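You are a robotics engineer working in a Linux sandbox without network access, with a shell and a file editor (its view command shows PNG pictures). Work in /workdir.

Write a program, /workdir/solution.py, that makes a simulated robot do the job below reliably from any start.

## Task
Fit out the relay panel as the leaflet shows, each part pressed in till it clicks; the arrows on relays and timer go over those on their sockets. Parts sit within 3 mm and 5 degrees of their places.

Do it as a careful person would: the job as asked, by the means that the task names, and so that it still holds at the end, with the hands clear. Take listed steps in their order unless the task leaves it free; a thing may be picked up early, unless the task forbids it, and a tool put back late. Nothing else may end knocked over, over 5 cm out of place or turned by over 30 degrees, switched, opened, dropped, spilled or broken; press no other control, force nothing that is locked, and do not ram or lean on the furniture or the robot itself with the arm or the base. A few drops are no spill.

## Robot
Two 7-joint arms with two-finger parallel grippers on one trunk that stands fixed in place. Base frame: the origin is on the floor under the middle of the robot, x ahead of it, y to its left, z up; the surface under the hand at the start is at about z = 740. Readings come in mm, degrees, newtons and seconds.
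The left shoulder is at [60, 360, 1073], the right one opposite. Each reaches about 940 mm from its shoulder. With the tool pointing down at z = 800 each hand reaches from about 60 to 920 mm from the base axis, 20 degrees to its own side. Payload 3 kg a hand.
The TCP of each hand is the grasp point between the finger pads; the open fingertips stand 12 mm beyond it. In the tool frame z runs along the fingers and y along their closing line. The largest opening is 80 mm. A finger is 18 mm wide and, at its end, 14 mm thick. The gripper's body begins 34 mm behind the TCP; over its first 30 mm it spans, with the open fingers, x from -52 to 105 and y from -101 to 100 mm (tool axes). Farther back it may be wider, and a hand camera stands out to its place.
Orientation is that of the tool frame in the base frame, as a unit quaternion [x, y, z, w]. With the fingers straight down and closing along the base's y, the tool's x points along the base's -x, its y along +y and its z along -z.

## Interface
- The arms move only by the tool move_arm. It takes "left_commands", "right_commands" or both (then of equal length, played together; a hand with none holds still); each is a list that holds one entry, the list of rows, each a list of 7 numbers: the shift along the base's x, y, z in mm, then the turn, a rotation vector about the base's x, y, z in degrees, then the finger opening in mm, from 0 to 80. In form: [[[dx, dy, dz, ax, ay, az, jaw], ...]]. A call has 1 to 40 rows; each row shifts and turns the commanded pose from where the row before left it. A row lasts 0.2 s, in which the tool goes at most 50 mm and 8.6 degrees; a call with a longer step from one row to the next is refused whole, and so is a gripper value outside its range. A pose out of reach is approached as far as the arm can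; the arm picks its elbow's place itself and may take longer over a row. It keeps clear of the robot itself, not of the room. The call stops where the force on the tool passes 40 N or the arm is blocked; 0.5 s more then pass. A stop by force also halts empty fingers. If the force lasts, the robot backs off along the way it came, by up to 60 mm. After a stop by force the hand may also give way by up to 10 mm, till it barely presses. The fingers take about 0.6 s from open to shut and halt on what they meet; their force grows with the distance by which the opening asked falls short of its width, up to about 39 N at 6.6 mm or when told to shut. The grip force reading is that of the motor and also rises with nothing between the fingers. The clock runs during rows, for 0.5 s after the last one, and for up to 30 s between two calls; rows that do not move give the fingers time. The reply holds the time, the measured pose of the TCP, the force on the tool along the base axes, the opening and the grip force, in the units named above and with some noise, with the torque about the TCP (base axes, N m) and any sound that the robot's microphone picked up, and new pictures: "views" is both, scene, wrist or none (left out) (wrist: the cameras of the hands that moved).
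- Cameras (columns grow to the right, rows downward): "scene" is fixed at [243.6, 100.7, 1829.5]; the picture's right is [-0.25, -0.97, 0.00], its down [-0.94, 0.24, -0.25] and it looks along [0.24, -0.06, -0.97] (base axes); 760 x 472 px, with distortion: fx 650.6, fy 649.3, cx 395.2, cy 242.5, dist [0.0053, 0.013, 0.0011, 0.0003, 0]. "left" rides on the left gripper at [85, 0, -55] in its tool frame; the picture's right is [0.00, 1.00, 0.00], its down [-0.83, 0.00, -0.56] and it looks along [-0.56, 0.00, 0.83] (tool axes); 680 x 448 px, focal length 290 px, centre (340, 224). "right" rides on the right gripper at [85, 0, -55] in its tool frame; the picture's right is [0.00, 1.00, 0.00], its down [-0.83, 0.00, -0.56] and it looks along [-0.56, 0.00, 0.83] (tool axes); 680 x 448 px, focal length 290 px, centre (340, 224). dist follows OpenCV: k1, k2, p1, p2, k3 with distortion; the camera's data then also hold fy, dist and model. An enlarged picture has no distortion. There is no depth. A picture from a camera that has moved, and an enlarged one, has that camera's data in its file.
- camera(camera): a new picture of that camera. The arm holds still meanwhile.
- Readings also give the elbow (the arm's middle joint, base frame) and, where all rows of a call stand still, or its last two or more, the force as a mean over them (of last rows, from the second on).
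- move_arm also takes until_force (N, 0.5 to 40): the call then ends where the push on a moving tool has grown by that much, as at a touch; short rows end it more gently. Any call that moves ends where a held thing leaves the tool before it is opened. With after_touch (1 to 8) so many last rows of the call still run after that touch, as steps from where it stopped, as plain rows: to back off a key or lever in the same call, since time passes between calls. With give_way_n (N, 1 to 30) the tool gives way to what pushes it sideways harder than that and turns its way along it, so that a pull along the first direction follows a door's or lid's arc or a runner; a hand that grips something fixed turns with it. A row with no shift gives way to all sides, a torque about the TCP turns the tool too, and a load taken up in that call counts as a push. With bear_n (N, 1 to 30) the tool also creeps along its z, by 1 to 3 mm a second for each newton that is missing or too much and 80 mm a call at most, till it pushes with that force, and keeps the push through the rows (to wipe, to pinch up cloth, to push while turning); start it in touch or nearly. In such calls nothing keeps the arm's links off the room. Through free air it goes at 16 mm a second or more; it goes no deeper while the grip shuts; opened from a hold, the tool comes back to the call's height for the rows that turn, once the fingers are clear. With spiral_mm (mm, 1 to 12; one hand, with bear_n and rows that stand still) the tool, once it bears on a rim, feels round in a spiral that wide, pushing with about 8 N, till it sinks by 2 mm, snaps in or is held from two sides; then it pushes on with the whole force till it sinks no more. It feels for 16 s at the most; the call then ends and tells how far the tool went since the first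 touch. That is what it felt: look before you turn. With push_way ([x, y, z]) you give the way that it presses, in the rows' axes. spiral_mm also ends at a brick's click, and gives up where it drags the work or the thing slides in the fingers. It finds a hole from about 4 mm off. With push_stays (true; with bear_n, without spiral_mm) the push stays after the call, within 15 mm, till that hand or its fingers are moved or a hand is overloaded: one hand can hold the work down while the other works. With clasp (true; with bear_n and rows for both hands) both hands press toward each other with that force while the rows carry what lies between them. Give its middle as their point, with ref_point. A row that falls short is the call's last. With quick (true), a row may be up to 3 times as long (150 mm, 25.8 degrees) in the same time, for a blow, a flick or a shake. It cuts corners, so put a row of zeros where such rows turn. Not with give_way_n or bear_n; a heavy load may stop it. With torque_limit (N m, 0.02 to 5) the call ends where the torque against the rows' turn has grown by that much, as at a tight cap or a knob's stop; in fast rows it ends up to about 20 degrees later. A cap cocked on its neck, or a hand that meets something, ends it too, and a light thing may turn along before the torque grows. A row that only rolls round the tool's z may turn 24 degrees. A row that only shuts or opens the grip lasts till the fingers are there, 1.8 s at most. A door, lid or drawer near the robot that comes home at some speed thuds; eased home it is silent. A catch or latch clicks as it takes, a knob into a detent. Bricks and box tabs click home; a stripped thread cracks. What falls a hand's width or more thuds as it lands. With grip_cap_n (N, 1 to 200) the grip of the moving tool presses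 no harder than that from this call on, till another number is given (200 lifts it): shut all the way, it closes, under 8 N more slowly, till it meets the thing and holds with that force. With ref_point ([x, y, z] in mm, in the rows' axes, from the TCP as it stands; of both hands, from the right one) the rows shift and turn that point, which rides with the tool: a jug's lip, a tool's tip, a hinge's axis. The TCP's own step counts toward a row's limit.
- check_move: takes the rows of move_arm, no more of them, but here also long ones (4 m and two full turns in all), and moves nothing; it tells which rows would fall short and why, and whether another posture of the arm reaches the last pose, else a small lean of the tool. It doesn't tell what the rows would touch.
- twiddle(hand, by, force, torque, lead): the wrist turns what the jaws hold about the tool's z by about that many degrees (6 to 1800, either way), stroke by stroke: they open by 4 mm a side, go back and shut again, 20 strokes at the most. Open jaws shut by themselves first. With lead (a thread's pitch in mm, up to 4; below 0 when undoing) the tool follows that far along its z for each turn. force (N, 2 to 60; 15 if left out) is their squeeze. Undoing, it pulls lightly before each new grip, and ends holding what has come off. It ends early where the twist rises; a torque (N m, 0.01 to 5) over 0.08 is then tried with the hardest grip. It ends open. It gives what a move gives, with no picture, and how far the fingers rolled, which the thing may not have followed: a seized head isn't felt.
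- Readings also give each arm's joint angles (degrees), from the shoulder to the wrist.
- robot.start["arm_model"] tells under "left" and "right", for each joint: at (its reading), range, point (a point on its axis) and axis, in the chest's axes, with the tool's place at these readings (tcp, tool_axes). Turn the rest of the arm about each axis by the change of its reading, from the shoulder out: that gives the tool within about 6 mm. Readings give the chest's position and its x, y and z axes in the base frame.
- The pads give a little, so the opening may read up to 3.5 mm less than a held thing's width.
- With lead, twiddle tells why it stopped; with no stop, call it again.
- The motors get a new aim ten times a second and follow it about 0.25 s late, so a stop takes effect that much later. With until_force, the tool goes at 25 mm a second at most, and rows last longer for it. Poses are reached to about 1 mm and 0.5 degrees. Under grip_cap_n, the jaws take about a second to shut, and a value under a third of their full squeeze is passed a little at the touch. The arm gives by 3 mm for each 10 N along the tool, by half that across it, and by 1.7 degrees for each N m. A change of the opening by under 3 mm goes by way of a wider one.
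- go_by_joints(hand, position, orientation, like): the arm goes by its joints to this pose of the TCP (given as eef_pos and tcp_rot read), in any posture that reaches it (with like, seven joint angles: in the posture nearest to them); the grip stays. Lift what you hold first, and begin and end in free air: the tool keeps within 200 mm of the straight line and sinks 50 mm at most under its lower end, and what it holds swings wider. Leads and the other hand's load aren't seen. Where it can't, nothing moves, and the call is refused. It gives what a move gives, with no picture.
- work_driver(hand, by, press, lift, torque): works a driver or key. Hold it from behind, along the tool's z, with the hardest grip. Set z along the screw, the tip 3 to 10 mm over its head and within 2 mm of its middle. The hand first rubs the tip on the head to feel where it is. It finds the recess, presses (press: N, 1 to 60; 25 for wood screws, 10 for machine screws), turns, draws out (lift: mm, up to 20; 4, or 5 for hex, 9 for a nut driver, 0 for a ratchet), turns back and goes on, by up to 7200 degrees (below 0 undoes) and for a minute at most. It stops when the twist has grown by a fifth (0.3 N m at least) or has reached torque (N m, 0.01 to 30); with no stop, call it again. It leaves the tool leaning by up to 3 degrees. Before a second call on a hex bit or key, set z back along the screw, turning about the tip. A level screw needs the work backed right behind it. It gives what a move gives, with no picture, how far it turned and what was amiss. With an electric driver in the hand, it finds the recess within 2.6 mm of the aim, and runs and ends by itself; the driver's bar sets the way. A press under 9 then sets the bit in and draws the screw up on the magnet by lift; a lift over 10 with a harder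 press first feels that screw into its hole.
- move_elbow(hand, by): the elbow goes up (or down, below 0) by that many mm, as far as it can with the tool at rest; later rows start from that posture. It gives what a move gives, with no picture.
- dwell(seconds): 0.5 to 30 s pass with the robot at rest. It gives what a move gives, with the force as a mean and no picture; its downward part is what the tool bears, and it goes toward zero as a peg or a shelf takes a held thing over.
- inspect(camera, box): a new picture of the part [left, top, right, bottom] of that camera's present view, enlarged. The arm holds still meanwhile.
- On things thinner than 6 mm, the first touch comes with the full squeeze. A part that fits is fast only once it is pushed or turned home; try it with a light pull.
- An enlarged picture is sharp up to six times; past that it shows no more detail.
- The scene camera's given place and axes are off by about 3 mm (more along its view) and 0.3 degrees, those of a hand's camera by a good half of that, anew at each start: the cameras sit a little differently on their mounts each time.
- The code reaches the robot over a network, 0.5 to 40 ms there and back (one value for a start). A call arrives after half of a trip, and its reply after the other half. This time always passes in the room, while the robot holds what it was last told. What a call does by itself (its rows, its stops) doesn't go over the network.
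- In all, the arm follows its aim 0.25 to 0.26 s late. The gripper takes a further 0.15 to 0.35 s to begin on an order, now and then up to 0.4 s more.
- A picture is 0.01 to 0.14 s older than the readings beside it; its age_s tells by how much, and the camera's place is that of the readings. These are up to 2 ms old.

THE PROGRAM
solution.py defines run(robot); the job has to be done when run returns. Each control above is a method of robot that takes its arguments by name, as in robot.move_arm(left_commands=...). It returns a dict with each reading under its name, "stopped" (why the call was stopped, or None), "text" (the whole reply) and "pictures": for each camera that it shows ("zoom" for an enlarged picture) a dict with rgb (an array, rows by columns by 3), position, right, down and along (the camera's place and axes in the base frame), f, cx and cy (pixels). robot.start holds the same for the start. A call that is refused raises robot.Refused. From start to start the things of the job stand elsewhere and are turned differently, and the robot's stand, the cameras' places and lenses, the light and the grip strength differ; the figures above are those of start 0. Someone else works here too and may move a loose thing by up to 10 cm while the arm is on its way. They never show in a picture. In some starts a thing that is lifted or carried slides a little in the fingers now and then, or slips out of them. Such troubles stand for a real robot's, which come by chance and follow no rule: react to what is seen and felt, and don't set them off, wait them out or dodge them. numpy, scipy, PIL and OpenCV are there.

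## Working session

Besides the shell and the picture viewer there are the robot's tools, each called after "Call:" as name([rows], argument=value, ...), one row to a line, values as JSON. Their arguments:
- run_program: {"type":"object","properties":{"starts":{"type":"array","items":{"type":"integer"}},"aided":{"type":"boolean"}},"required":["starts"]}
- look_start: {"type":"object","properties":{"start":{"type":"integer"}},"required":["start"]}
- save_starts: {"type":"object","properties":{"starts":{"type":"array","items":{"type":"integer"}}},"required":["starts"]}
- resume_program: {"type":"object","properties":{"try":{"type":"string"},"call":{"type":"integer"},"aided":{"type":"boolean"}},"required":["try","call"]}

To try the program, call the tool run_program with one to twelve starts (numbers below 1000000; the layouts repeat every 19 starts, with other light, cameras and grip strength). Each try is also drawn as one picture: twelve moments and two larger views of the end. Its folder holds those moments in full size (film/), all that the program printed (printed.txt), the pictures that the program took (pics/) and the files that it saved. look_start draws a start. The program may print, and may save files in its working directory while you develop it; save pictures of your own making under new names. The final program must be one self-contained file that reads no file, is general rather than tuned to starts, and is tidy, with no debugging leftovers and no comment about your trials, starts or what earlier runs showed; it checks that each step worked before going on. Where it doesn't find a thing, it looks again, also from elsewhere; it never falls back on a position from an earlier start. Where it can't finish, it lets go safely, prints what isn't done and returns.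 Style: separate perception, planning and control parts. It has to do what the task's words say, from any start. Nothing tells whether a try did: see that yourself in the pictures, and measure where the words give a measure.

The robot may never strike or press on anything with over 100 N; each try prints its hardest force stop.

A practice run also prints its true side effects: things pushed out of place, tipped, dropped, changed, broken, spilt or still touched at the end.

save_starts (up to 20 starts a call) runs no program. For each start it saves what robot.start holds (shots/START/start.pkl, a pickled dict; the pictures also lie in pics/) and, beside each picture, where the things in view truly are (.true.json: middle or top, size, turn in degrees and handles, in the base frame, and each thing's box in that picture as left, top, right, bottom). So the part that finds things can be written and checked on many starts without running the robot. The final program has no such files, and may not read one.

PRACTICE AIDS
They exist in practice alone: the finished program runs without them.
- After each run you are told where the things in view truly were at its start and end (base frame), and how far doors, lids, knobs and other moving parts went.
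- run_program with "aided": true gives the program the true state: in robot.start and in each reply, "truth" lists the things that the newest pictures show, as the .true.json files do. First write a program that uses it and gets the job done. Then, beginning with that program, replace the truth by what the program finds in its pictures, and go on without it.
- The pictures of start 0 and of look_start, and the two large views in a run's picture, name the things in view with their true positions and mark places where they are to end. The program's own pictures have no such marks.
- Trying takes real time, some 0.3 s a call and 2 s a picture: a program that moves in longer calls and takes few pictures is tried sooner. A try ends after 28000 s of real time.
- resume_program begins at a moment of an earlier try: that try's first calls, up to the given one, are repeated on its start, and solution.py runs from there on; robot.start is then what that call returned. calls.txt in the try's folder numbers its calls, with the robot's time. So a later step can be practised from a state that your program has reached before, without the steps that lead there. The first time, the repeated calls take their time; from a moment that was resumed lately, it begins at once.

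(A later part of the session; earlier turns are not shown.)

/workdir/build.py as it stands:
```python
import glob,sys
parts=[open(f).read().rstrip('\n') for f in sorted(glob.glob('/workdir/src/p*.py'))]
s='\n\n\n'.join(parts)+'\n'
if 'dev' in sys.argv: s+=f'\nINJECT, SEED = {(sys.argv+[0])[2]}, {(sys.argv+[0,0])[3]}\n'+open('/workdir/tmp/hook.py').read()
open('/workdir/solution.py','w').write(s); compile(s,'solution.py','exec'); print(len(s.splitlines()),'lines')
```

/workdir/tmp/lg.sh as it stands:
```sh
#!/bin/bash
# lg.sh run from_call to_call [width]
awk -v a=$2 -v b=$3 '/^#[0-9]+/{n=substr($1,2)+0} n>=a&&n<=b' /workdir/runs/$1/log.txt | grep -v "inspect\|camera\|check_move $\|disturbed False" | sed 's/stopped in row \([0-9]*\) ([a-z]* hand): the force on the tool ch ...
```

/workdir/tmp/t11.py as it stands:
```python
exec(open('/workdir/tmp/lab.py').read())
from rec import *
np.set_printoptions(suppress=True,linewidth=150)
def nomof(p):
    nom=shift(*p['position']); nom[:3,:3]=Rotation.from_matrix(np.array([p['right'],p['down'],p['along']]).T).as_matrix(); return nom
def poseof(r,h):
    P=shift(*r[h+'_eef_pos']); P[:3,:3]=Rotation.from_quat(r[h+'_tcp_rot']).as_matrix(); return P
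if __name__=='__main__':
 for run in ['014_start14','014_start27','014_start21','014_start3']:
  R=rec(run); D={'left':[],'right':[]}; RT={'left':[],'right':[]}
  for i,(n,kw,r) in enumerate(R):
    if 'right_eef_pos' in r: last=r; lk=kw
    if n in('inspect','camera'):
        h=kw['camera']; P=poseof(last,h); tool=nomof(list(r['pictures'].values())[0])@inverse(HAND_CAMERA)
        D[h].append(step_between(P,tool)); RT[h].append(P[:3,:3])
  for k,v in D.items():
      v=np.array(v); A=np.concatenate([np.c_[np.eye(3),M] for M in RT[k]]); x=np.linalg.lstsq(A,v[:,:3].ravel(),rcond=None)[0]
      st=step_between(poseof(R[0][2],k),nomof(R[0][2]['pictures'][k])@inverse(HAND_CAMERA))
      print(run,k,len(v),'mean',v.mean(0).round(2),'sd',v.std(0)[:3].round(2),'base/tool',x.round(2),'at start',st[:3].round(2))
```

```bash
cd /workdir; cat tmp/st.py; cat tmp/hook.py; cat tmp/l2.sh; cat tmp/sub.py
```

```text
exec(open('/workdir/tmp/t11.py').read().rsplit('if __name__',1)[0])
KINDS={k.name:k for k in KN.values()}
def truth(r):
    T=r.get('truth') or []; return T if isinstance(T,list) else sum([v['things'] if isinstance(v,dict) else v for v in T.values()],[])
def fmt(p): return f'{np.round(p[:3,3],1).tolist()}y{heading(p[:3,0]):.1f}t{angle_between(p[:3,2],Z):.1f}'
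def fs(s): return f'{s.thing.kind.name}@{fmt(s.thing.pose)} c{s.colours:.2f} e{s.edges:.2f}'
class Run:
    def __init__(s,run):
        s.R=rec(run); s.states=[]; f=open(f'/workdir/runs/{run}/states.pkl','rb')
        while True:
            try: s.states.append(pickle.load(f))
            except Exception: break
    def state(s,n): return [st for _,st in s.states if st['n']<=n][-1]
    def world(s,n):
        st=s.state(n); w=World(); w.table=st['table']; w.things=[Thing(KINDS[k],p) for k,p in st['things']]
        w.seated={sl:w.things[st['seated'][sl.name]] for sl in SLOTS if sl.name in st['seated']}; w.mishaps=list(st['mishaps']); return w
    def reaches(s,n):
        r={h:Reach(h,s.R[0][2]['chest position']) for h in('left','right')}; r['right'].wall=s.state(n)['table'][:,1].min(); return r
    def reading(s,n): return [e[2] for e in s.R[:n+1] if 'left_width' in e[2]][-1]
    def view(s,n):
        st=s.state(max(n,s.states[0][1]['n'])); h=s.R[n][1]['camera']; p=pic(s.R[n]); p['position']=p['position']+st['offsets'][h]
        v=View(p,s.reading(n)[h+'_width'],st['tones'][h],st['mounts'][h]); v.rgb=p['rgb']; return v
    def truth(s,n,name=''): return [(t['name'],t['centre'],t['yaw'],t['tilt']) for t in truth(s.R[n][2]) if name in t['name']]
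def show(ims,cols=3,size=(510,336)):
    ims=[cv2.resize(np.asarray(i,np.uint8),size) for i in ims]
    while len(ims)%cols: ims.append(0*ims[0])
    cv2.imwrite('/workdir/tmp/m.png',np.vstack([np.hstack(ims[i:i+cols]) for i in range(0,len(ims),cols)])[...,::-1])


# ---- dev hook ----
import pickle, time, traceback
_real_run = run
JOB = []
class _Rec:
    def __init__(s, robot):
        s.r, s.start, s.Refused = robot, robot.start, robot.Refused
        s.f = open('rec.pkl', 'wb'); s.n = 0; s.log = open('log.txt', 'w', buffering=1); s.dump('start', {}, robot.start); s.truth = {}; s.dropped = set(); s.rng = np.random.default_rng(int(np.asarray(robot.start["pictures"]["scene"]["rgb"]).sum()) + SEED)
    def dump(s, name, kw, reply):
        r = dict(reply)
        r['pictures'] = {k: {**p, 'rgb': cv2.imencode('.png', np.asarray(p['rgb']))[1]} for k, p in (reply.get('pictures') or {}).items()}
        pickle.dump((name, kw, r), s.f); s.f.flush()
    def inject(s, kw):
        h = 'left' if 'left_commands' in kw else 'right'; rows = np.array(kw[h + '_commands'][0]); job = JOB[0]
        level = np.linalg.norm(rows.sum(0)[:2])
        if not (job.held and level > 30 and len(job.world.seated) not in s.dropped and s.rng.random() < abs(INJECT)): return s.r.move_arm(**kw)
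        k = s.rng.integers(max(len(rows) - 3, 1))
        if INJECT < 0:
            at = carry(inverse(job.world.panel.pose), job.arm.aim[:3, 3] + np.cumsum(rows[:, :3], 0)); over = np.flatnonzero((np.abs(at[:, 0]) < 135) & (np.abs(at[:, 1]) < 65))
            if not len(over): return s.r.move_arm(**kw)
            k = max(s.rng.choice(over[:max(1, len(over) - 1)]) - s.rng.integers(1, 3), 0)
        s.dropped.add(len(job.world.seated))
        rows = np.r_[rows, np.zeros((4, 7))][:k + 4]; rows[k:, 6] = min(job.held.width + 10, 80)
        s.r.move_arm(**{h + '_commands': [rows.tolist()]}); s.n += 1
        r = dict(s.r.move_arm(**{h + '_commands': [[[0.] * 7] * 3]})); r['stopped'] = 'INJECTED slip'; s.dump('filler', {}, {})
        print('INJECT', job.held.part.kind.name, r[h + '_eef_pos'], file=s.log)
        return r
    def __getattr__(s, name):
        def call(**kw):
            s.n += 1
            try: r = s.inject(kw) if name == 'move_arm' and INJECT else getattr(s.r, name)(**kw)
            except s.Refused as e:
                s.dump(name, kw, {'refused': str(e)}); print(f'#{s.n} REFUSED', e, file=s.log); raise
            s.dump(name, kw, r)
            if name == 'move_arm':
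                h = 'left' if 'left_commands' in kw else 'right'; rows = np.array(kw[h + '_commands'][0])
                extra = [l[:90] for l in r['text'].split('\n') if l.startswith('heard') or 'reach' in l or 'leant' in l]
                print(f"#{s.n} t{r['time']:.0f} {h[0]} n{len(rows)} d{np.round(rows.sum(0)[:3],1).tolist()} uf{kw.get('until_force',0):.0f} -> {r[h+'_eef_pos']} F{r[h+'_wrist_force']} w{r[h+'_width']}", (r['stopped'] or '')[:95], *extra, file=s.log)
            elif name == 'go_by_joints': h = kw['hand']; print(f"#{s.n} joints {h[0]} -> {r[h+'_eef_pos']} {r[h+'_joint angles']} {r['stopped']}", file=s.log)
            else: print(f'#{s.n} {name}', r['text'][:150] if name == 'check_move' and 'short' in r['text'] else '', file=s.log)
            return r
        return call
def _fmt(v):
    if isinstance(v, Sighting): return f'S({_fmt(v.thing)} c{v.colours:.2f} e{v.edges:.2f})'
    if isinstance(v, Thing): return f'{v.kind.name}@{_fmt(v.pose)}'
    if isinstance(v, Move): return f'Move({_fmt(v.part)} {v.side} grasp{np.round(v.grasp[:3,3],1).tolist()} lean{angle_between(v.grasp[:3,2],-Z):.1f} w{v.width} gap{v.gap:.1f} sk{np.round(step_between(np.eye(4),v.skew)[[3,5]]).astype(int).tolist() if v.slack else 0} rel{v.release} -> {_fmt(v.goal)} {v.slot and v.slot.name} c{v.cost:.1f})'
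    if isinstance(v, Slot): return v.name
    if isinstance(v, np.ndarray) and v.shape == (4, 4): return f'{np.round(v[:3,3],1).tolist()}y{heading(v[:3,0]):.1f}t{angle_between(v[:3,2],Z):.1f}'
    if isinstance(v, np.ndarray): return str(np.round(v, 1).tolist())
    if isinstance(v, (float, np.floating)): return f'{v:.2f}'
    if isinstance(v, tuple): return '(' + ', '.join(map(_fmt, v)) + ')'
    if isinstance(v, (bool, np.bool_, str, type(None))): return str(v)
    if isinstance(v, list) and not v: return '[]'
    if isinstance(v, list) and v and isinstance(v[0], Sighting): return ' '.join(map(_fmt, v))
    return '.'
def _trace(log):
    def wrap(f, name, pre, post=None):
        def g(*a, **k):
            if pre: print('>', name, *[_fmt(x) for x in a[1:]], file=log)
            t = time.time()
            try: r = f(*a, **k)
            except Trouble as e: print('!', name, e, file=log); raise
            if r is not None or post: print('<', name, _fmt(r), post(*a) if post else '', f'[{time.time()-t:.1f}s]', file=log)
            return r
        return g
    for n in 'survey look_round calibrate study settle_doubts choose choose_for_held pick let_go put_down press_in confirm empty_hand fill'.split(): setattr(Job, n, wrap(getattr(Job, n), n, True))
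    World.refit_panel = wrap(World.refit_panel, 'refit_panel', False, lambda w, *a: _fmt(w.panel))
    World.update = wrap(World.update, 'update', False, lambda w, *a: ' | '.join(_fmt(t) for t in w.things))
    for n in ('disturbed',): setattr(World, n, wrap(getattr(World, n), n, False))
    World.in_slot = wrap(World.in_slot, 'in_slot', False, lambda w, s, slot, *a: _fmt(s) + ' seat ' + _fmt(w.panel.pose @ slot.seat))
    G = globals()
    _init, _view, _study = Job.__init__, View.__init__, G['examine']
    def init(job, robot): _init(job, robot); JOB.append(job)
    Job.__init__ = init
    states = open('states.pkl', 'wb'); _choose = Job.choose
    def state(job): w = job.world; return dict(n=job.arm.robot.n, table=w.table, things=[(t.kind.name, t.pose) for t in w.things], seated={s.name: w.things.index(t) for s, t in w.seated.items()}, mishaps=w.mishaps, mounts={h: a.mount for h, a in job.arms.items()}, tones={h: a.tone for h, a in job.arms.items()}, offsets={h: np.mean(a.camera_offsets, 0) for h, a in job.arms.items()})
    for n in ('choose', 'study', 'pick', 'look_round'):
        def saver(job, *a, f=getattr(Job, n), n=n):
            pickle.dump((n, state(job)), states); states.flush(); return f(job, *a)
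        setattr(Job, n, saver)
    G['fit_in_hand'] = wrap(G['fit_in_hand'], 'fit_in_hand', False, lambda v, k, p: 'from ' + _fmt(p))
    G['fit_mount'] = wrap(G['fit_mount'], 'fit_mount', False)
    G['examine'] = wrap(G['examine'], 'examine', False)
    _find = G['find']; _wfind = wrap(_find, 'find', False); G['find'] = lambda k, c, *a: (_wfind if c else _find)(k, c, *a)
    _refine = G['refine']
    def refine2(evidence, pose, reach=3.0, freedom=None):
        r = _refine(evidence, pose, reach, freedom)
        if freedom is UP_OR_DOWN: print('< glance', _fmt(r), file=log)
        if freedom is ON_TABLE: print('< hover', _fmt(r), 'from', _fmt(pose), file=log)
        return r
    G['refine'] = refine2
def run(robot):
    cv2.setNumThreads(1)
    r = _Rec(robot); _trace(r.log); t = time.time()
    import builtins
    G = globals(); lines = []
    def quiet(*a, **k):
        if 'file' in k: return builtins.print(*a, **k)
        builtins.print('PRINT', *a, file=r.log)
        if not str(a[0]).endswith(': home') and lines.count(a[0]) < 2: builtins.print(f'#{r.n}', *a)
        lines.append(a[0])
    G['print'] = quiet
    _real_run(r); builtins.print('real', round(time.time() - t), 'cpu', round(time.process_time()))
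#!/bin/bash
/workdir/tmp/lg.sh $1 $2 $3 400 | grep -v "^#[0-9]* t[0-9]* [lr] n[0-9]* d.* uf0 [^S]*$\|joints\|settle_doubts\|in_slot False\|< choose Move\|> choose\|< update\|refit_panel True\|empty_hand\|< study True\|< find" | sed 's/ from \[.*//; s/ \[[0-9.]*s\]//' | cut -c1-${4:-175}
def sub(f,a,b,n=1):
    f='/workdir/src/'+f if '/' not in f else f
    s=open(f).read(); assert a in s,(f,a); assert n==0 or s.count(a)==n,(f,a,s.count(a)); open(f,'w').write(s.replace(a,b))
```

```bash
cd /workdir; cp -r src tmp/src_bak2; python3 build.py dev 0; du -sh runs; df -h /workdir | tail -1
```

```text
2329 lines
4.7G	runs
/dev/vda        252G  6.1G   76G   8% /
```

Call:
run_program(starts=[38,39,40,41,42,43,44,45,46,47,48,49], aided=true)

```text
start 38: the program ran to its end; ended at 1259 s after 765 calls; force stops 0; side effects: none; picture: runs/019_start38/film.png
truly, at the start (base frame, mm): relay panel middle [490.0, 44.0, 759.0], turned -90.0 degrees; cartridge fuse middle [557.0, 285.0, 757.0], turned 103.0 degrees; cartridge fuse middle [353.0, 317.0, 755.0], turned -11.0 degrees; cartridge fuse middle [331.0, 133.0, 747.0], turned -155.0 degrees; fuse cover middle [397.0, 440.0, 770.0], turned 107.0 degrees; amber relay middle [549.0, -103.0, 770.0], turned 175.0 degrees; amber relay middle [607.0, -169.0, 771.0], turned 143.0 degrees; amber relay middle [368.0, -359.0, 771.0], turned 53.0 degrees; blue timer middle [479.0, -271.0, 784.0], turned -69.0 degrees; green terminal plug middle [620.0, -274.0, 754.0], turned -38.0 degrees; orange terminal plug middle [363.0, -8.0, 755.0], turned -20.0 degrees; relay panel leaflet middle [814.0, -5.0, 873.0], turned -110.0 degrees; relay board middle [474.0, -240.0, 752.0], turned -90.0 degrees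; fuse board middle [477.0, 317.0, 750.0], turned -91.0 degrees
truly, at the end (base frame, mm): relay panel middle [489.0, 45.0, 759.0], turned -90.0 degrees; cartridge fuse middle [456.0, 141.0, 773.0], turned -90.0 degrees; cartridge fuse middle [522.0, 141.0, 773.0], turned 90.0 degrees; cartridge fuse middle [489.0, 141.0, 773.0], turned -90.0 degrees; fuse cover middle [489.0, 141.0, 779.0], turned 90.0 degrees; amber relay middle [455.0, 55.0, 787.0], turned -90.0 degrees; amber relay middle [523.0, 55.0, 787.0], turned -89.0 degrees; amber relay middle [524.0, -9.0, 787.0], turned -89.0 degrees; blue timer middle [456.0, -9.0, 789.0], turned -90.0 degrees; green terminal plug middle [520.0, -71.0, 768.0], turned -90.0 degrees; orange terminal plug middle [460.0, -71.0, 768.0], turned -90.0 degrees
#428 relay K3: the hand was stopped on its way
#595 green plug X1: the hand was stopped on its way
#641 green plug X1: the green plug is not in the fingers
#672 green plug X1: no way is seen to bring a green plug
#765 All parts are home.
real 1861 cpu 344

start 39: the program ran to its end; ended at 1167 s after 714 calls; force stops 0; side effects: none; picture: runs/019_start39/film.png
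truly, at the start (base frame, mm): relay panel middle [528.0, -87.0, 759.0], turned -4.0 degrees; cartridge fuse middle [421.0, 117.0, 757.0], turned 22.0 degrees; cartridge fuse middle [676.0, 93.0, 747.0], turned -156.0 degrees; cartridge fuse middle [491.0, 103.0, 757.0], turned 98.0 degrees; fuse cover middle [607.0, 197.0, 775.0], turned -95.0 degrees; amber relay middle [543.0, -283.0, 781.0], turned 159.0 degrees; amber relay middle [388.0, -409.0, 771.0], turned -87.0 degrees; amber relay middle [358.0, -289.0, 757.0], turned -109.0 degrees; blue timer middle [641.0, -429.0, 784.0], turned 59.0 degrees; green terminal plug middle [488.0, -404.0, 757.0], turned -122.0 degrees; orange terminal plug middle [435.0, -229.0, 754.0], turned 54.0 degrees; relay board middle [531.0, -380.0, 752.0], turned -89.0 degrees; fuse board middle [526.0, 176.0, 750.0], turned -86.0 degrees
truly, at the end (base frame, mm): relay panel middle [527.0, -87.0, 759.0], turned -4.0 degrees; cartridge fuse middle [432.0, -80.0, 773.0], turned 176.0 degrees; cartridge fuse middle [430.0, -113.0, 773.0], turned 176.0 degrees; cartridge fuse middle [434.0, -47.0, 773.0], turned 176.0 degrees; fuse cover middle [431.0, -80.0, 779.0], turned 176.0 degrees; amber relay middle [520.0, -52.0, 787.0], turned -4.0 degrees; amber relay middle [583.0, -56.0, 787.0], turned -4.0 degrees; amber relay middle [515.0, -120.0, 787.0], turned -4.0 degrees; blue timer middle [579.0, -124.0, 789.0], turned -3.0 degrees; green terminal plug middle [645.0, -65.0, 767.0], turned -4.0 degrees; orange terminal plug middle [641.0, -124.0, 767.0], turned -4.0 degrees
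#168 back fuse: things do not lie as they did
#714 All parts are home.
real 1692 cpu 278

start 40: the program ran to its end; ended at 788 s after 524 calls; force stops 0; side effects: none; picture: runs/019_start40/film.png
truly, at the start (base frame, mm): relay panel middle [654.0, 90.0, 759.0], turned -90.0 degrees; cartridge fuse middle [465.0, 203.0, 747.0], turned -57.0 degrees; cartridge fuse middle [540.0, 110.0, 747.0], turned 174.0 degrees; cartridge fuse middle [732.0, 455.0, 757.0], turned -137.0 degrees; fuse cover middle [575.0, 338.0, 775.0], turned 100.0 degrees; amber relay middle [488.0, -313.0, 771.0], turned -139.0 degrees; amber relay middle [769.0, 62.0, 771.0], turned -93.0 degrees; amber relay middle [476.0, 54.0, 771.0], turned 7.0 degrees; blue timer middle [768.0, -76.0, 774.0], turned -149.0 degrees; green terminal plug middle [711.0, -257.0, 764.0], turned -112.0 degrees; orange terminal plug middle [570.0, -269.0, 764.0], turned -163.0 degrees; relay board middle [606.0, -194.0, 752.0], turned -86.0 degrees; fuse board middle [645.0, 387.0, 750.0], turned -88.0 degrees
truly, at the end (base frame, mm): relay panel middle [654.0, 90.0, 759.0], turned -90.0 degrees; cartridge fuse middle [687.0, 186.0, 773.0], turned -90.0 degrees; cartridge fuse middle [621.0, 186.0, 773.0], turned 90.0 degrees; cartridge fuse middle [654.0, 186.0, 773.0], turned 90.0 degrees; fuse cover middle [654.0, 186.0, 779.0], turned 90.0 degrees; amber relay middle [620.0, 100.0, 787.0], turned -90.0 degrees; amber relay middle [688.0, 36.0, 787.0], turned -90.0 degrees; amber relay middle [688.0, 100.0, 787.0], turned -90.0 degrees; blue timer middle [620.0, 36.0, 789.0], turned -91.0 degrees; green terminal plug middle [684.0, -25.0, 768.0], turned -90.0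 degrees; orange terminal plug middle [624.0, -25.0, 768.0], turned -90.0 degrees
#99 middle fuse: things do not lie as they did
#524 All parts are home.
real 1283 cpu 180

start 41: the program ran to its end; ended at 1075 s after 693 calls; force stops 0; side effects: none; picture: runs/019_start41/film.png
truly, at the start (base frame, mm): relay panel middle [604.0, -60.0, 759.0], turned -90.0 degrees; cartridge fuse middle [427.0, 97.0, 747.0], turned -32.0 degrees; cartridge fuse middle [564.0, 176.0, 757.0], turned -46.0 degrees; cartridge fuse middle [468.0, -104.0, 747.0], turned -15.0 degrees; fuse cover middle [489.0, 314.0, 772.0], turned -37.0 degrees; amber relay middle [715.0, -109.0, 771.0], turned -164.0 degrees; amber relay middle [420.0, -34.0, 771.0], turned -130.0 degrees; amber relay middle [472.0, -161.0, 771.0], turned -101.0 degrees; blue timer middle [733.0, -261.0, 774.0], turned 136.0 degrees; green terminal plug middle [417.0, -146.0, 754.0], turned -153.0 degrees; orange terminal plug middle [474.0, -209.0, 754.0], turned 135.0 degrees; relay board middle [536.0, -365.0, 752.0], turned -82.0 degrees; fuse board middle [594.0, 244.0, 750.0], turned -85.0 degrees; relay panel leaflet middle [864.0, 38.0, 873.0], turned -86.0 degrees
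truly, at the end (base frame, mm): relay panel middle [604.0, -60.0, 759.0], turned -90.0 degrees; cartridge fuse middle [604.0, 36.0, 773.0], turned 90.0 degrees; cartridge fuse middle [637.0, 37.0, 773.0], turned 90.0 degrees; cartridge fuse middle [571.0, 36.0, 773.0], turned -90.0 degrees; fuse cover middle [604.0, 36.0, 779.0], turned -90.0 degrees; amber relay middle [570.0, -50.0, 787.0], turned -91.0 degrees; amber relay middle [638.0, -114.0, 787.0], turned -90.0 degrees; amber relay middle [638.0, -50.0, 787.0], turned -90.0 degrees; blue timer middle [570.0, -114.0, 789.0], turned -90.0 degrees; green terminal plug middle [634.0, -176.0, 768.0], turned -89.0 degrees; orange terminal plug middle [574.0, -176.0, 768.0], turned -90.0 degrees
#138 middle fuse: the fuse does not click in
#522 timer: the hand was stopped on its way
#693 All parts are home.
real 1549 cpu 232

start 42: the program ran to its end; ended at 1537 s after 980 calls; force stops 0; side effects: none; picture: runs/019_start42/film.png
truly, at the start (base frame, mm): relay panel middle [533.0, -64.0, 759.0], turned -85.0 degrees; cartridge fuse middle [652.0, 93.0, 747.0], turned -65.0 degrees; cartridge fuse middle [726.0, 150.0, 757.0], turned -112.0 degrees; cartridge fuse middle [641.0, 352.0, 747.0], turned 169.0 degrees; fuse cover middle [686.0, 258.0, 775.0], turned 140.0 degrees; amber relay middle [658.0, -62.0, 771.0], turned -28.0 degrees; amber relay middle [781.0, -237.0, 771.0], turned 90.0 degrees; amber relay middle [605.0, -454.0, 771.0], turned 124.0 degrees; blue timer middle [738.0, -167.0, 757.0], turned 95.0 degrees; green terminal plug middle [758.0, -69.0, 754.0], turned 137.0 degrees; orange terminal plug middle [792.0, -323.0, 747.0], turned -90.0 degrees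; fuse board middle [624.0, 220.0, 750.0], turned -90.0 degrees; relay board middle [624.0, -340.0, 752.0], turned -90.0 degrees
truly, at the end (base frame, mm): relay panel middle [533.0, -64.0, 759.0], turned -85.0 degrees; cartridge fuse middle [558.0, 34.0, 773.0], turned -85.0 degrees; cartridge fuse middle [525.0, 31.0, 773.0], turned -85.0 degrees; cartridge fuse middle [492.0, 29.0, 773.0], turned 95.0 degrees; fuse cover middle [525.0, 32.0, 779.0], turned 95.0 degrees; amber relay middle [566.0, -51.0, 787.0], turned -85.0 degrees; amber relay middle [498.0, -57.0, 787.0], turned -86.0 degrees; amber relay middle [571.0, -115.0, 787.0], turned -85.0 degrees; blue timer middle [503.0, -120.0, 789.0], turned -86.0 degrees; green terminal plug middle [572.0, -177.0, 768.0], turned -85.0 degrees; orange terminal plug middle [513.0, -182.0, 768.0], turned -85.0 degrees
#477 green plug X1: the hand was stopped on its way
#517 green plug X1: the hand was stopped on its way
#561 green plug X1: the hand met something on its way down
#820 orange plug X2: the hand was stopped on its way
#980 All parts are home.
real 2029 cpu 347

start 43: the program ran to its end; ended at 1195 s after 709 calls; force stops 0; side effects: none; picture: runs/019_start43/film.png
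truly, at the start (base frame, mm): relay panel middle [515.0, 43.0, 759.0], turned -92.0 degrees; cartridge fuse middle [550.0, 301.0, 757.0], turned 117.0 degrees; cartridge fuse middle [387.0, 197.0, 747.0], turned 14.0 degrees; cartridge fuse middle [606.0, 236.0, 747.0], turned 61.0 degrees; fuse cover middle [525.0, 437.0, 773.0], turned -108.0 degrees; amber relay middle [632.0, -147.0, 771.0], turned -141.0 degrees; amber relay middle [382.0, -235.0, 781.0], turned 58.0 degrees; amber relay middle [338.0, -79.0, 757.0], turned 35.0 degrees; blue timer middle [325.0, -12.0, 774.0], turned -168.0 degrees; green terminal plug middle [461.0, -374.0, 747.0], turned -161.0 degrees; orange terminal plug middle [545.0, -327.0, 764.0], turned 43.0 degrees; relay panel leaflet middle [778.0, -7.0, 873.0], turned -89.0 degrees; fuse board middle [474.0, 320.0, 750.0], turned -90.0 degrees; relay board middle [474.0, -240.0, 752.0], turned -90.0 degrees
truly, at the end (base frame, mm): relay panel middle [515.0, 43.0, 759.0], turned -92.0 degrees; cartridge fuse middle [486.0, 140.0, 773.0], turned 88.0 degrees; cartridge fuse middle [552.0, 137.0, 773.0], turned -92.0 degrees; cartridge fuse middle [519.0, 139.0, 773.0], turned 88.0 degrees; fuse cover middle [519.0, 139.0, 779.0], turned -92.0 degrees; amber relay middle [550.0, 52.0, 787.0], turned -92.0 degrees; amber relay middle [547.0, -12.0, 787.0], turned -92.0 degrees; amber relay middle [482.0, 54.0, 787.0], turned -92.0 degrees; blue timer middle [479.0, -10.0, 789.0], turned -92.0 degrees; green terminal plug middle [541.0, -74.0, 767.0], turned -92.0 degrees; orange terminal plug middle [481.0, -72.0, 767.0], turned -92.0 degrees
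#709 All parts are home.
real 1814 cpu 329

start 44: the program ran to its end; ended at 1031 s after 623 calls; force stops 0; side effects: none; picture: runs/019_start44/film.png
truly, at the start (base frame, mm): relay panel middle [497.0, 91.0, 759.0], turned -164.0 degrees; cartridge fuse middle [620.0, 261.0, 747.0], turned 108.0 degrees; cartridge fuse middle [334.0, 265.0, 747.0], turned 124.0 degrees; cartridge fuse middle [419.0, 273.0, 757.0], turned -173.0 degrees; fuse cover middle [352.0, 375.0, 775.0], turned 77.0 degrees; amber relay middle [567.0, -92.0, 757.0], turned 163.0 degrees; amber relay middle [557.0, -334.0, 781.0], turned -53.0 degrees; amber relay middle [350.0, -118.0, 771.0], turned 0.0 degrees; blue timer middle [532.0, -64.0, 774.0], turned -119.0 degrees; green terminal plug middle [520.0, -204.0, 764.0], turned -48.0 degrees; orange terminal plug middle [571.0, -204.0, 764.0], turned 129.0 degrees; relay board middle [474.0, -240.0, 752.0], turned -90.0 degrees; fuse board middle [474.0, 320.0, 750.0], turned -90.0 degrees; relay panel leaflet middle [818.0, 54.0, 873.0], turned -97.0 degrees
truly, at the end (base frame, mm): relay panel middle [496.0, 91.0, 759.0], turned -164.0 degrees; cartridge fuse middle [589.0, 117.0, 773.0], turned 16.0 degrees; cartridge fuse middle [598.0, 86.0, 773.0], turned -164.0 degrees; cartridge fuse middle [580.0, 149.0, 773.0], turned -164.0 degrees; fuse cover middle [588.0, 117.0, 779.0], turned -164.0 degrees; amber relay middle [496.0, 126.0, 787.0], turned -164.0 degrees; amber relay middle [515.0, 61.0, 787.0], turned -164.0 degrees; amber relay middle [454.0, 43.0, 787.0], turned -164.0 degrees; blue timer middle [435.0, 108.0, 789.0], turned -164.0 degrees; green terminal plug middle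 [393.0, 30.0, 768.0], turned -164.0 degrees; orange terminal plug middle [376.0, 87.0, 767.0], turned -164.0 degrees
#623 All parts are home.
real 1563 cpu 244

start 45: the program ran to its end; ended at 1234 s after 728 calls; force stops 0; side effects: none; picture: runs/019_start45/film.png
truly, at the start (base frame, mm): relay panel middle [670.0, -21.0, 759.0], turned -101.0 degrees; cartridge fuse middle [687.0, 251.0, 757.0], turned -79.0 degrees; cartridge fuse middle [466.0, 9.0, 747.0], turned 128.0 degrees; cartridge fuse middle [452.0, 131.0, 747.0], turned 162.0 degrees; fuse cover middle [546.0, 348.0, 775.0], turned -119.0 degrees; amber relay middle [413.0, -234.0, 771.0], turned -19.0 degrees; amber relay middle [483.0, -123.0, 771.0], turned -34.0 degrees; amber relay middle [759.0, -256.0, 757.0], turned -101.0 degrees; blue timer middle [526.0, -398.0, 784.0], turned 42.0 degrees; green terminal plug middle [633.0, -392.0, 764.0], turned 164.0 degrees; orange terminal plug middle [432.0, -174.0, 755.0], turned -106.0 degrees; relay board middle [580.0, -313.0, 752.0], turned -88.0 degrees; fuse board middle [600.0, 285.0, 750.0], turned -91.0 degrees
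truly, at the end (base frame, mm): relay panel middle [671.0, -21.0, 759.0], turned -101.0 degrees; cartridge fuse middle [657.0, 79.0, 773.0], turned -101.0 degrees; cartridge fuse middle [690.0, 73.0, 773.0], turned 79.0 degrees; cartridge fuse middle [722.0, 66.0, 773.0], turned 79.0 degrees; fuse cover middle [690.0, 73.0, 779.0], turned -101.0 degrees; amber relay middle [706.0, -18.0, 787.0], turned -101.0 degrees; amber relay middle [694.0, -81.0, 787.0], turned -101.0 degrees; amber relay middle [640.0, -5.0, 787.0], turned -101.0 degrees; blue timer middle [627.0, -68.0, 789.0], turned -102.0 degrees; green terminal plug middle [678.0, -141.0, 768.0], turned -101.0 degrees; orange terminal plug middle [619.0, -130.0, 767.0], turned -101.0 degrees
#259 fuse cover: the hand was stopped on its way
#332 relay K1: the hand was stopped on its way
#728 All parts are home.
real 1905 cpu 386

start 46: the program ran to its end; ended at 858 s after 567 calls; force stops 0; side effects: none; picture: runs/019_start46/film.png
truly, at the start (base frame, mm): relay panel middle [607.0, 48.0, 759.0], turned -89.0 degrees; cartridge fuse middle [727.0, 102.0, 747.0], turned 12.0 degrees; cartridge fuse middle [654.0, 376.0, 757.0], turned -65.0 degrees; cartridge fuse middle [500.0, 250.0, 757.0], turned 125.0 degrees; fuse cover middle [463.0, 414.0, 773.0], turned -95.0 degrees; amber relay middle [590.0, -327.0, 781.0], turned 4.0 degrees; amber relay middle [462.0, -62.0, 771.0], turned 10.0 degrees; amber relay middle [490.0, -8.0, 771.0], turned -69.0 degrees; blue timer middle [422.0, -202.0, 774.0], turned -177.0 degrees; green terminal plug middle [694.0, -289.0, 764.0], turned 114.0 degrees; orange terminal plug middle [413.0, -28.0, 755.0], turned 138.0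 degrees; relay board middle [608.0, -260.0, 752.0], turned -104.0 degrees; fuse board middle [580.0, 341.0, 750.0], turned -87.0 degrees; relay panel leaflet middle [916.0, -33.0, 873.0], turned -87.0 degrees
truly, at the end (base frame, mm): relay panel middle [607.0, 48.0, 759.0], turned -89.0 degrees; cartridge fuse middle [605.0, 144.0, 773.0], turned 91.0 degrees; cartridge fuse middle [638.0, 145.0, 773.0], turned -89.0 degrees; cartridge fuse middle [572.0, 143.0, 773.0], turned 91.0 degrees; fuse cover middle [605.0, 144.0, 779.0], turned -89.0 degrees; amber relay middle [573.0, 58.0, 787.0], turned -89.0 degrees; amber relay middle [642.0, -5.0, 787.0], turned -89.0 degrees; amber relay middle [641.0, 59.0, 787.0], turned -88.0 degrees; blue timer middle [574.0, -6.0, 789.0], turned -88.0 degrees; green terminal plug middle [640.0, -67.0, 768.0], turned -89.0 degrees; orange terminal plug middle [580.0, -68.0, 767.0], turned -89.0 degrees
#183 front fuse: the hand was stopped on its way
#567 All parts are home.
real 1299 cpu 177

start 47: the program ran to its end; ended at 938 s after 601 calls; force stops 0; side effects: none; picture: runs/019_start47/film.png
truly, at the start (base frame, mm): relay panel middle [632.0, 44.0, 759.0], turned -99.0 degrees; cartridge fuse middle [504.0, 72.0, 747.0], turned -94.0 degrees; cartridge fuse middle [508.0, 399.0, 757.0], turned -102.0 degrees; cartridge fuse middle [687.0, 314.0, 757.0], turned 95.0 degrees; fuse cover middle [600.0, 441.0, 773.0], turned 37.0 degrees; amber relay middle [591.0, -261.0, 774.0], turned 177.0 degrees; amber relay middle [581.0, -328.0, 781.0], turned 152.0 degrees; amber relay middle [493.0, -299.0, 781.0], turned 108.0 degrees; blue timer middle [727.0, -227.0, 774.0], turned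 -141.0 degrees; green terminal plug middle [436.0, -20.0, 754.0], turned 169.0 degrees; orange terminal plug middle [440.0, -334.0, 755.0], turned -103.0 degrees; fuse board middle [574.0, 320.0, 750.0], turned -90.0 degrees; relay board middle [574.0, -240.0, 752.0], turned -90.0 degrees; relay panel leaflet middle [876.0, 42.0, 873.0], turned -91.0 degrees
truly, at the end (base frame, mm): relay panel middle [632.0, 43.0, 759.0], turned -99.0 degrees; cartridge fuse middle [647.0, 138.0, 773.0], turned -99.0 degrees; cartridge fuse middle [614.0, 143.0, 773.0], turned -99.0 degrees; cartridge fuse middle [679.0, 133.0, 773.0], turned 81.0 degrees; fuse cover middle [647.0, 138.0, 779.0], turned 81.0 degrees; amber relay middle [600.0, 59.0, 787.0], turned -99.0 degrees; amber relay middle [667.0, 48.0, 787.0], turned -99.0 degrees; amber relay middle [657.0, -15.0, 787.0], turned -99.0 degrees; blue timer middle [590.0, -5.0, 789.0], turned -99.0 degrees; green terminal plug middle [644.0, -76.0, 768.0], turned -99.0 degrees; orange terminal plug middle [585.0, -66.0, 768.0], turned -99.0 degrees
#601 All parts are home.
real 1413 cpu 194

start 48: the program ran to its end; ended at 1007 s after 685 calls; force stops 0; side effects: none; picture: runs/019_start48/film.png
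truly, at the start (base frame, mm): relay panel middle [634.0, -15.0, 759.0], turned -89.0 degrees; cartridge fuse middle [765.0, 88.0, 747.0], turned 125.0 degrees; cartridge fuse middle [460.0, 74.0, 747.0], turned 54.0 degrees; cartridge fuse middle [582.0, 190.0, 757.0], turned 103.0 degrees; fuse cover middle [764.0, 233.0, 772.0], turned -23.0 degrees; amber relay middle [641.0, -388.0, 781.0], turned 66.0 degrees; amber relay middle [779.0, -221.0, 771.0], turned 84.0 degrees; amber relay middle [526.0, -348.0, 781.0], turned 122.0 degrees; blue timer middle [751.0, -304.0, 774.0], turned -26.0 degrees; green terminal plug middle [502.0, -68.0, 754.0], turned -50.0 degrees; orange terminal plug middle [479.0, -324.0, 755.0], turned 96.0 degrees; fuse board middle [617.0, 275.0, 750.0], turned -88.0 degrees; relay board middle [624.0, -290.0, 752.0], turned -90.0 degrees
truly, at the end (base frame, mm): relay panel middle [634.0, -15.0, 759.0], turned -89.0 degrees; cartridge fuse middle [633.0, 81.0, 773.0], turned 91.0 degrees; cartridge fuse middle [666.0, 81.0, 773.0], turned 91.0 degrees; cartridge fuse middle [600.0, 80.0, 773.0], turned 91.0 degrees; fuse cover middle [633.0, 81.0, 779.0], turned -89.0 degrees; amber relay middle [669.0, -68.0, 787.0], turned -89.0 degrees; amber relay middle [668.0, -4.0, 787.0], turned -89.0 degrees; amber relay middle [600.0, -5.0, 787.0], turned -89.0 degrees; blue timer middle [601.0, -69.0, 789.0], turned -90.0 degrees; green terminal plug middle [665.0, -130.0, 768.0], turned -89.0 degrees; orange terminal plug middle [605.0, -131.0, 768.0], turned -90.0 degrees
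#255 fuse cover: the hand was stopped on its way
#429 relay K3: the hand was stopped on its way
#549 green plug X1: the hand was stopped on its way
#685 All parts are home.
real 1455 cpu 194

start 49: the program ran to its end; ended at 1305 s after 845 calls; force stops 0; side effects: none; picture: runs/019_start49/film.png
truly, at the start (base frame, mm): relay panel middle [640.0, -99.0, 759.0], turned -88.0 degrees; cartridge fuse middle [486.0, 51.0, 747.0], turned -100.0 degrees; cartridge fuse middle [783.0, -74.0, 747.0], turned 159.0 degrees; cartridge fuse middle [717.0, 238.0, 757.0], turned -83.0 degrees; fuse cover middle [549.0, 225.0, 775.0], turned 67.0 degrees; amber relay middle [512.0, -156.0, 757.0], turned 136.0 degrees; amber relay middle [602.0, -510.0, 771.0], turned 138.0 degrees; amber relay middle [487.0, -259.0, 757.0], turned 61.0 degrees; blue timer middle [459.0, -328.0, 774.0], turned 141.0 degrees; green terminal plug middle [779.0, -381.0, 754.0], turned 53.0 degrees; orange terminal plug middle [461.0, -397.0, 755.0], turned -145.0 degrees; relay board middle [623.0, -384.0, 752.0], turned -89.0 degrees; fuse board middle [624.0, 170.0, 750.0], turned -90.0 degrees
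truly, at the end (base frame, mm): relay panel middle [640.0, -99.0, 759.0], turned -88.0 degrees; cartridge fuse middle [669.0, -2.0, 773.0], turned -88.0 degrees; cartridge fuse middle [603.0, -4.0, 773.0], turned 92.0 degrees; cartridge fuse middle [636.0, -3.0, 773.0], turned -88.0 degrees; fuse cover middle [636.0, -3.0, 779.0], turned -88.0 degrees; amber relay middle [676.0, -152.0, 787.0], turned -88.0 degrees; amber relay middle [673.0, -88.0, 787.0], turned -88.0 degrees; amber relay middle [606.0, -90.0, 787.0], turned -88.0 degrees; blue timer middle [608.0, -154.0, 789.0], turned -87.0 degrees; green terminal plug middle [675.0, -213.0, 767.0], turned -87.0 degrees; orange terminal plug middle [615.0, -216.0, 767.0], turned -88.0 degrees
#228 fuse cover: the fuse cover is not in the fingers
#270 fuse cover: the hand was stopped on its way
#526 relay K3: the hand was stopped on its way
#703 green plug X1: the hand was stopped on its way
#845 All parts are home.
real 1805 cpu 290
```

```bash
cd /workdir; cat tmp/lg.sh; for r in runs/019_*; do echo == $r; grep -B3 -h "^PRINT" $r/log.txt | grep -v "^--" | grep -A0 "^#.*\(left\|slip\|tool\|stopp\)" | cut -c1-220; done
```

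```text
#!/bin/bash
# lg.sh run from_call to_call [width]
awk -v a=$2 -v b=$3 '/^#[0-9]+/{n=substr($1,2)+0} n>=a&&n<=b' /workdir/runs/$1/log.txt | grep -v "inspect\|camera\|check_move $\|disturbed False" | sed 's/stopped in row \([0-9]*\) ([a-z]* hand): the force on the tool changed.*the comma/STOP\1/' | cut -c1-${4:-190}
== runs/019_start38
#428 t701 l n5 d[0.0, 0.0, 50.4] uf0 -> [663.6, 191.4, 831.9] F[-0.4, 0.4, 0.0] w0.2 stopped in row 5 (left hand): the held thing left the tool; the commanded pose is now the measu
--
#595 joints r -> [619.8, -273.2, 838.7] [-7.3, 25.2, 15.6, 123.6, -12.5, 32.5, -124.0] stopped (right hand): the held thing left the tool; the commanded pose is now the measured one
== runs/019_start39
== runs/019_start40
== runs/019_start41
#137 t226 l n6 d[-0.1, -0.0, -23.5] uf4 -> [604.8, 30.0, 796.1] F[0.2, -0.1, 1.0] w13.0 stopped in row 6 (left hand): the force on the tool changed by as much as was asked; the comman
--
#522 t810 r n9 d[-54.3, 48.6, -0.0] uf0 -> [685.3, -219.8, 895.2] F[-1.1, 0.6, -0.3] w0.0 stopped in row 8 (right hand): the held thing left the tool; the commanded pose is now the meas heard: thud
== runs/019_start42
#477 t707 r n9 d[-62.1, -36.1, -0.0] uf0 -> [634.5, -140.3, 869.0] F[0.1, -0.1, 0.2] w0.2 stopped in row 9 (right hand): the held thing left the tool; the commanded pose is now the meas heard: thud
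--
#517 t769 r n6 d[42.5, 104.2, -0.0] uf0 -> [691.6, -28.6, 837.2] F[-0.9, 0.5, 0.0] w0.0 stopped in row 6 (right hand): the held thing left the tool; the commanded pose is now the meas
--
#561 t840 r n6 d[0.0, 0.0, -30.0] uf6 -> [691.3, -9.3, 838.4] F[-0.4, -0.9, -0.4] w0.0 stopped in row 2 (right hand): the held thing left the tool; the commanded pose is now the meas
--
#820 t1284 r n9 d[-13.7, -0.7, -0.0] uf0 -> [725.7, -154.0, 830.4] F[-0.7, -0.5, 0.6] w0.1 stopped in row 2 (right hand): the held thing left the tool; the commanded pose is now the meas
== runs/019_start43
== runs/019_start44
== runs/019_start45
#259 t423 l n10 d[142.3, -274.0, -0.2] uf0 -> [672.6, 104.5, 858.3] F[-0.5, -0.6, -0.3] w0.0 stopped in row 9 (left hand): the held thing left the tool; the commanded pose is now the measu
--
#332 t518 l n5 d[0.0, 0.0, 50.3] uf0 -> [484.7, -123.7, 864.3] F[-0.9, -0.2, -0.8] w0.0 stopped in row 5 (left hand): the held thing left the tool; the commanded pose is now the measu
== runs/019_start46
#183 t287 l n4 d[0.0, 0.0, 39.8] uf0 -> [499.5, 251.1, 825.3] F[0.3, 0.2, 0.2] w0.0 stopped in row 4 (left hand): the held thing left the tool; the commanded pose is now the measu
== runs/019_start47
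== runs/019_start48
#255 t379 l n8 d[-44.5, -50.4, -2.0] uf0 -> [678.7, 134.5, 861.4] F[-0.2, 0.6, 0.2] w0.0 stopped in row 8 (left hand): the held thing left the tool; the commanded pose is now the measu
--
#429 t630 r n10 d[24.7, 114.4, -0.0] uf0 -> [527.9, -336.2, 864.5] F[0.4, 0.5, 0.2] w0.1 stopped in row 3 (right hand): the held thing left the tool; the commanded pose is now the meas
--
#549 t804 r n8 d[152.6, -101.3, -0.0] uf0 -> [618.2, -147.1, 868.8] F[1.2, -0.6, -0.7] w0.2 stopped in row 7 (right hand): the held thing left the tool; the commanded pose is now the meas heard: thud
== runs/019_start49
#270 t399 r n10 d[25.5, -57.0, -0.0] uf0 -> [566.7, 168.3, 860.2] F[0.2, 1.4, 0.1] w0.0 stopped in row 1 (right hand): the held thing left the tool; the commanded pose is now the meas
--
#526 t832 r n9 d[12.2, 239.1, -0.0] uf0 -> [594.7, -357.9, 865.2] F[-0.2, 1.2, 0.9] w0.0 stopped in row 8 (right hand): the held thing left the tool; the commanded pose is now the meas
--
#703 t1095 r n9 d[-34.7, 56.1, -0.0] uf0 -> [778.3, -379.7, 839.7] F[0.4, 0.4, 0.7] w0.1 stopped in row 2 (right hand): the held thing left the tool; the commanded pose is now the meas
```

View /workdir/runs/019_start42/film.png

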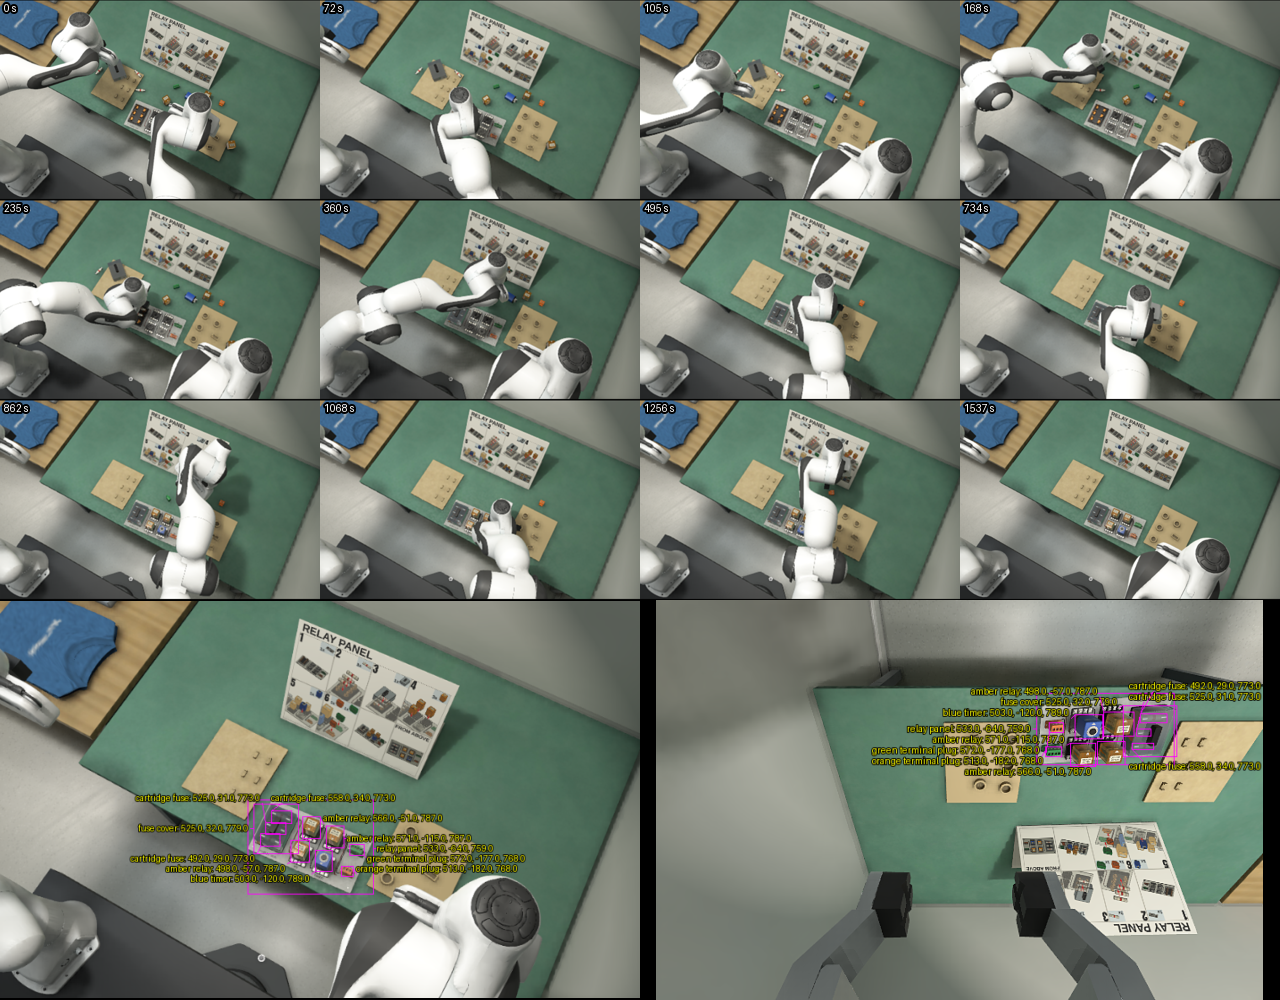

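```bash
cd /workdir; tmp/l2.sh 019_start42 455 565 200 | grep -v "check_move\|examine\|> study\|> look_round" | head -90
```

```text
> pick Move(green plug@[758.3, -68.6, 754.0]y136.6t0.0 right grasp[0.0, 0.0, 13.0] lean0.0 w15.0 gap8.0 sk0 rel8.0 -> [572.2, -176.9, 768.3]y-85.4t0.0 green plug X1 c1.7)
#466 t689 r n3 d[0.0, 0.0, -15.0] uf6 -> [758.3, -68.8, 808.1] F[-0.4, 0.4, -0.3] w79.8 
< hover S(green plug@[758.5, -68.6, 754.0]y136.6t0.0 c0.77 e0.84)
#469 t692 r n2 d[0.2, 0.1, -4.7] uf5 -> [758.7, -69.6, 803.6] F[0.1, -0.6, 0.0] w31.7 
#470 t694 r n6 d[-0.1, 0.3, -21.9] uf5 -> [758.1, -68.9, 781.9] F[0.5, -0.6, 0.9] w31.7 
#471 t696 r n8 d[0.1, 0.1, -15.0] uf5 -> [758.6, -68.6, 766.3] F[0.2, -0.2, 0.4] w31.7 
#473 t699 r n8 d[0.0, 0.0, 22.0] uf20 -> [758.8, -68.2, 788.6] F[0.4, 0.7, -0.7] w14.1 
PRINT green plug X1: the hand was stopped on its way
#479 t709 r n1 d[0.0, 0.0, 1.0] uf10 -> [634.5, -140.3, 869.1] F[-0.3, 0.1, -0.6] w0.2 
> pick Move(green plug@[647.5, -131.3, 754.4]y-141.7t0.0 right grasp[0.0, 1.4, 12.9] lean11.3 w32.1 gap8.0 sk0 rel8.0 -> [690.0, -27.0, 754.3]y-120.0t0.0 None c14.4)
#508 t755 r n4 d[0.0, 0.0, -16.3] uf6 -> [648.1, -132.3, 809.0] F[-0.1, -0.4, 0.8] w79.9 
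< hover S(green plug@[648.0, -131.0, 754.4]y-141.3t0.0 c0.80 e0.85)
#511 t758 r n2 d[0.5, 0.3, -4.9] uf5 -> [648.4, -132.3, 804.0] F[-0.3, -0.5, -0.1] w47.9 
#512 t760 r n6 d[0.1, 0.1, -21.9] uf5 -> [649.1, -131.9, 781.9] F[0.7, 0.6, -0.1] w47.9 
#513 t762 r n8 d[-0.1, -0.1, -14.9] uf5 -> [649.2, -131.8, 766.5] F[0.3, 0.5, 0.1] w47.9 
#515 t766 r n8 d[0.0, 0.0, 22.0] uf20 -> [648.6, -131.7, 788.8] F[-0.2, -0.4, 1.0] w31.5 
PRINT green plug X1: the hand was stopped on its way
#519 t772 r n7 d[0.0, 0.0, 32.8] uf10 -> [692.2, -28.4, 870.5] F[0.7, -0.1, -0.1] w0.0 
> pick Move(green plug@[666.9, -85.4, 754.3]y-132.8t0.0 right grasp[0.0, 0.0, 13.0] lean0.0 w32.1 gap8.0 sk0 rel8.0 -> [690.0, -9.0, 754.3]y-120.0t0.0 None c15.0)
#550 t825 r n3 d[0.0, 0.0, -14.7] uf6 -> [667.2, -86.0, 809.3] F[-0.2, 0.0, -0.1] w79.7 
< hover S(green plug@[666.4, -85.6, 754.3]y-132.6t0.0 c0.89 e0.92)
#553 t828 r n2 d[-0.6, -0.1, -5.0] uf5 -> [666.8, -86.3, 804.7] F[0.5, -0.1, 0.4] w47.5 
#554 t829 r n6 d[-0.1, 0.2, -22.1] uf5 -> [667.0, -85.4, 782.4] F[0.6, 0.1, -0.3] w47.5 
#555 t831 r n8 d[-0.2, -0.1, -15.0] uf5 -> [667.4, -85.4, 766.5] F[0.4, -0.2, 0.5] w47.5 
#557 t835 r n8 d[0.0, 0.0, 22.0] uf20 -> [667.0, -86.5, 788.9] F[-0.2, 0.6, -0.5] w31.6 
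#561 t840 r n6 d[0.0, 0.0, -30.0] uf6 -> [691.3, -9.3, 838.4] F[-0.4, -0.9, -0.4] w0.0 stopped in row 2 (right hand): the held thing left the tool; the commanded pose is now the meas
PRINT green plug X1: the hand met something on its way down
#563 t843 r n7 d[0.0, 0.0, 31.6] uf10 -> [691.6, -10.4, 870.1] F[-0.5, 0.3, 0.5] w0.0 
```

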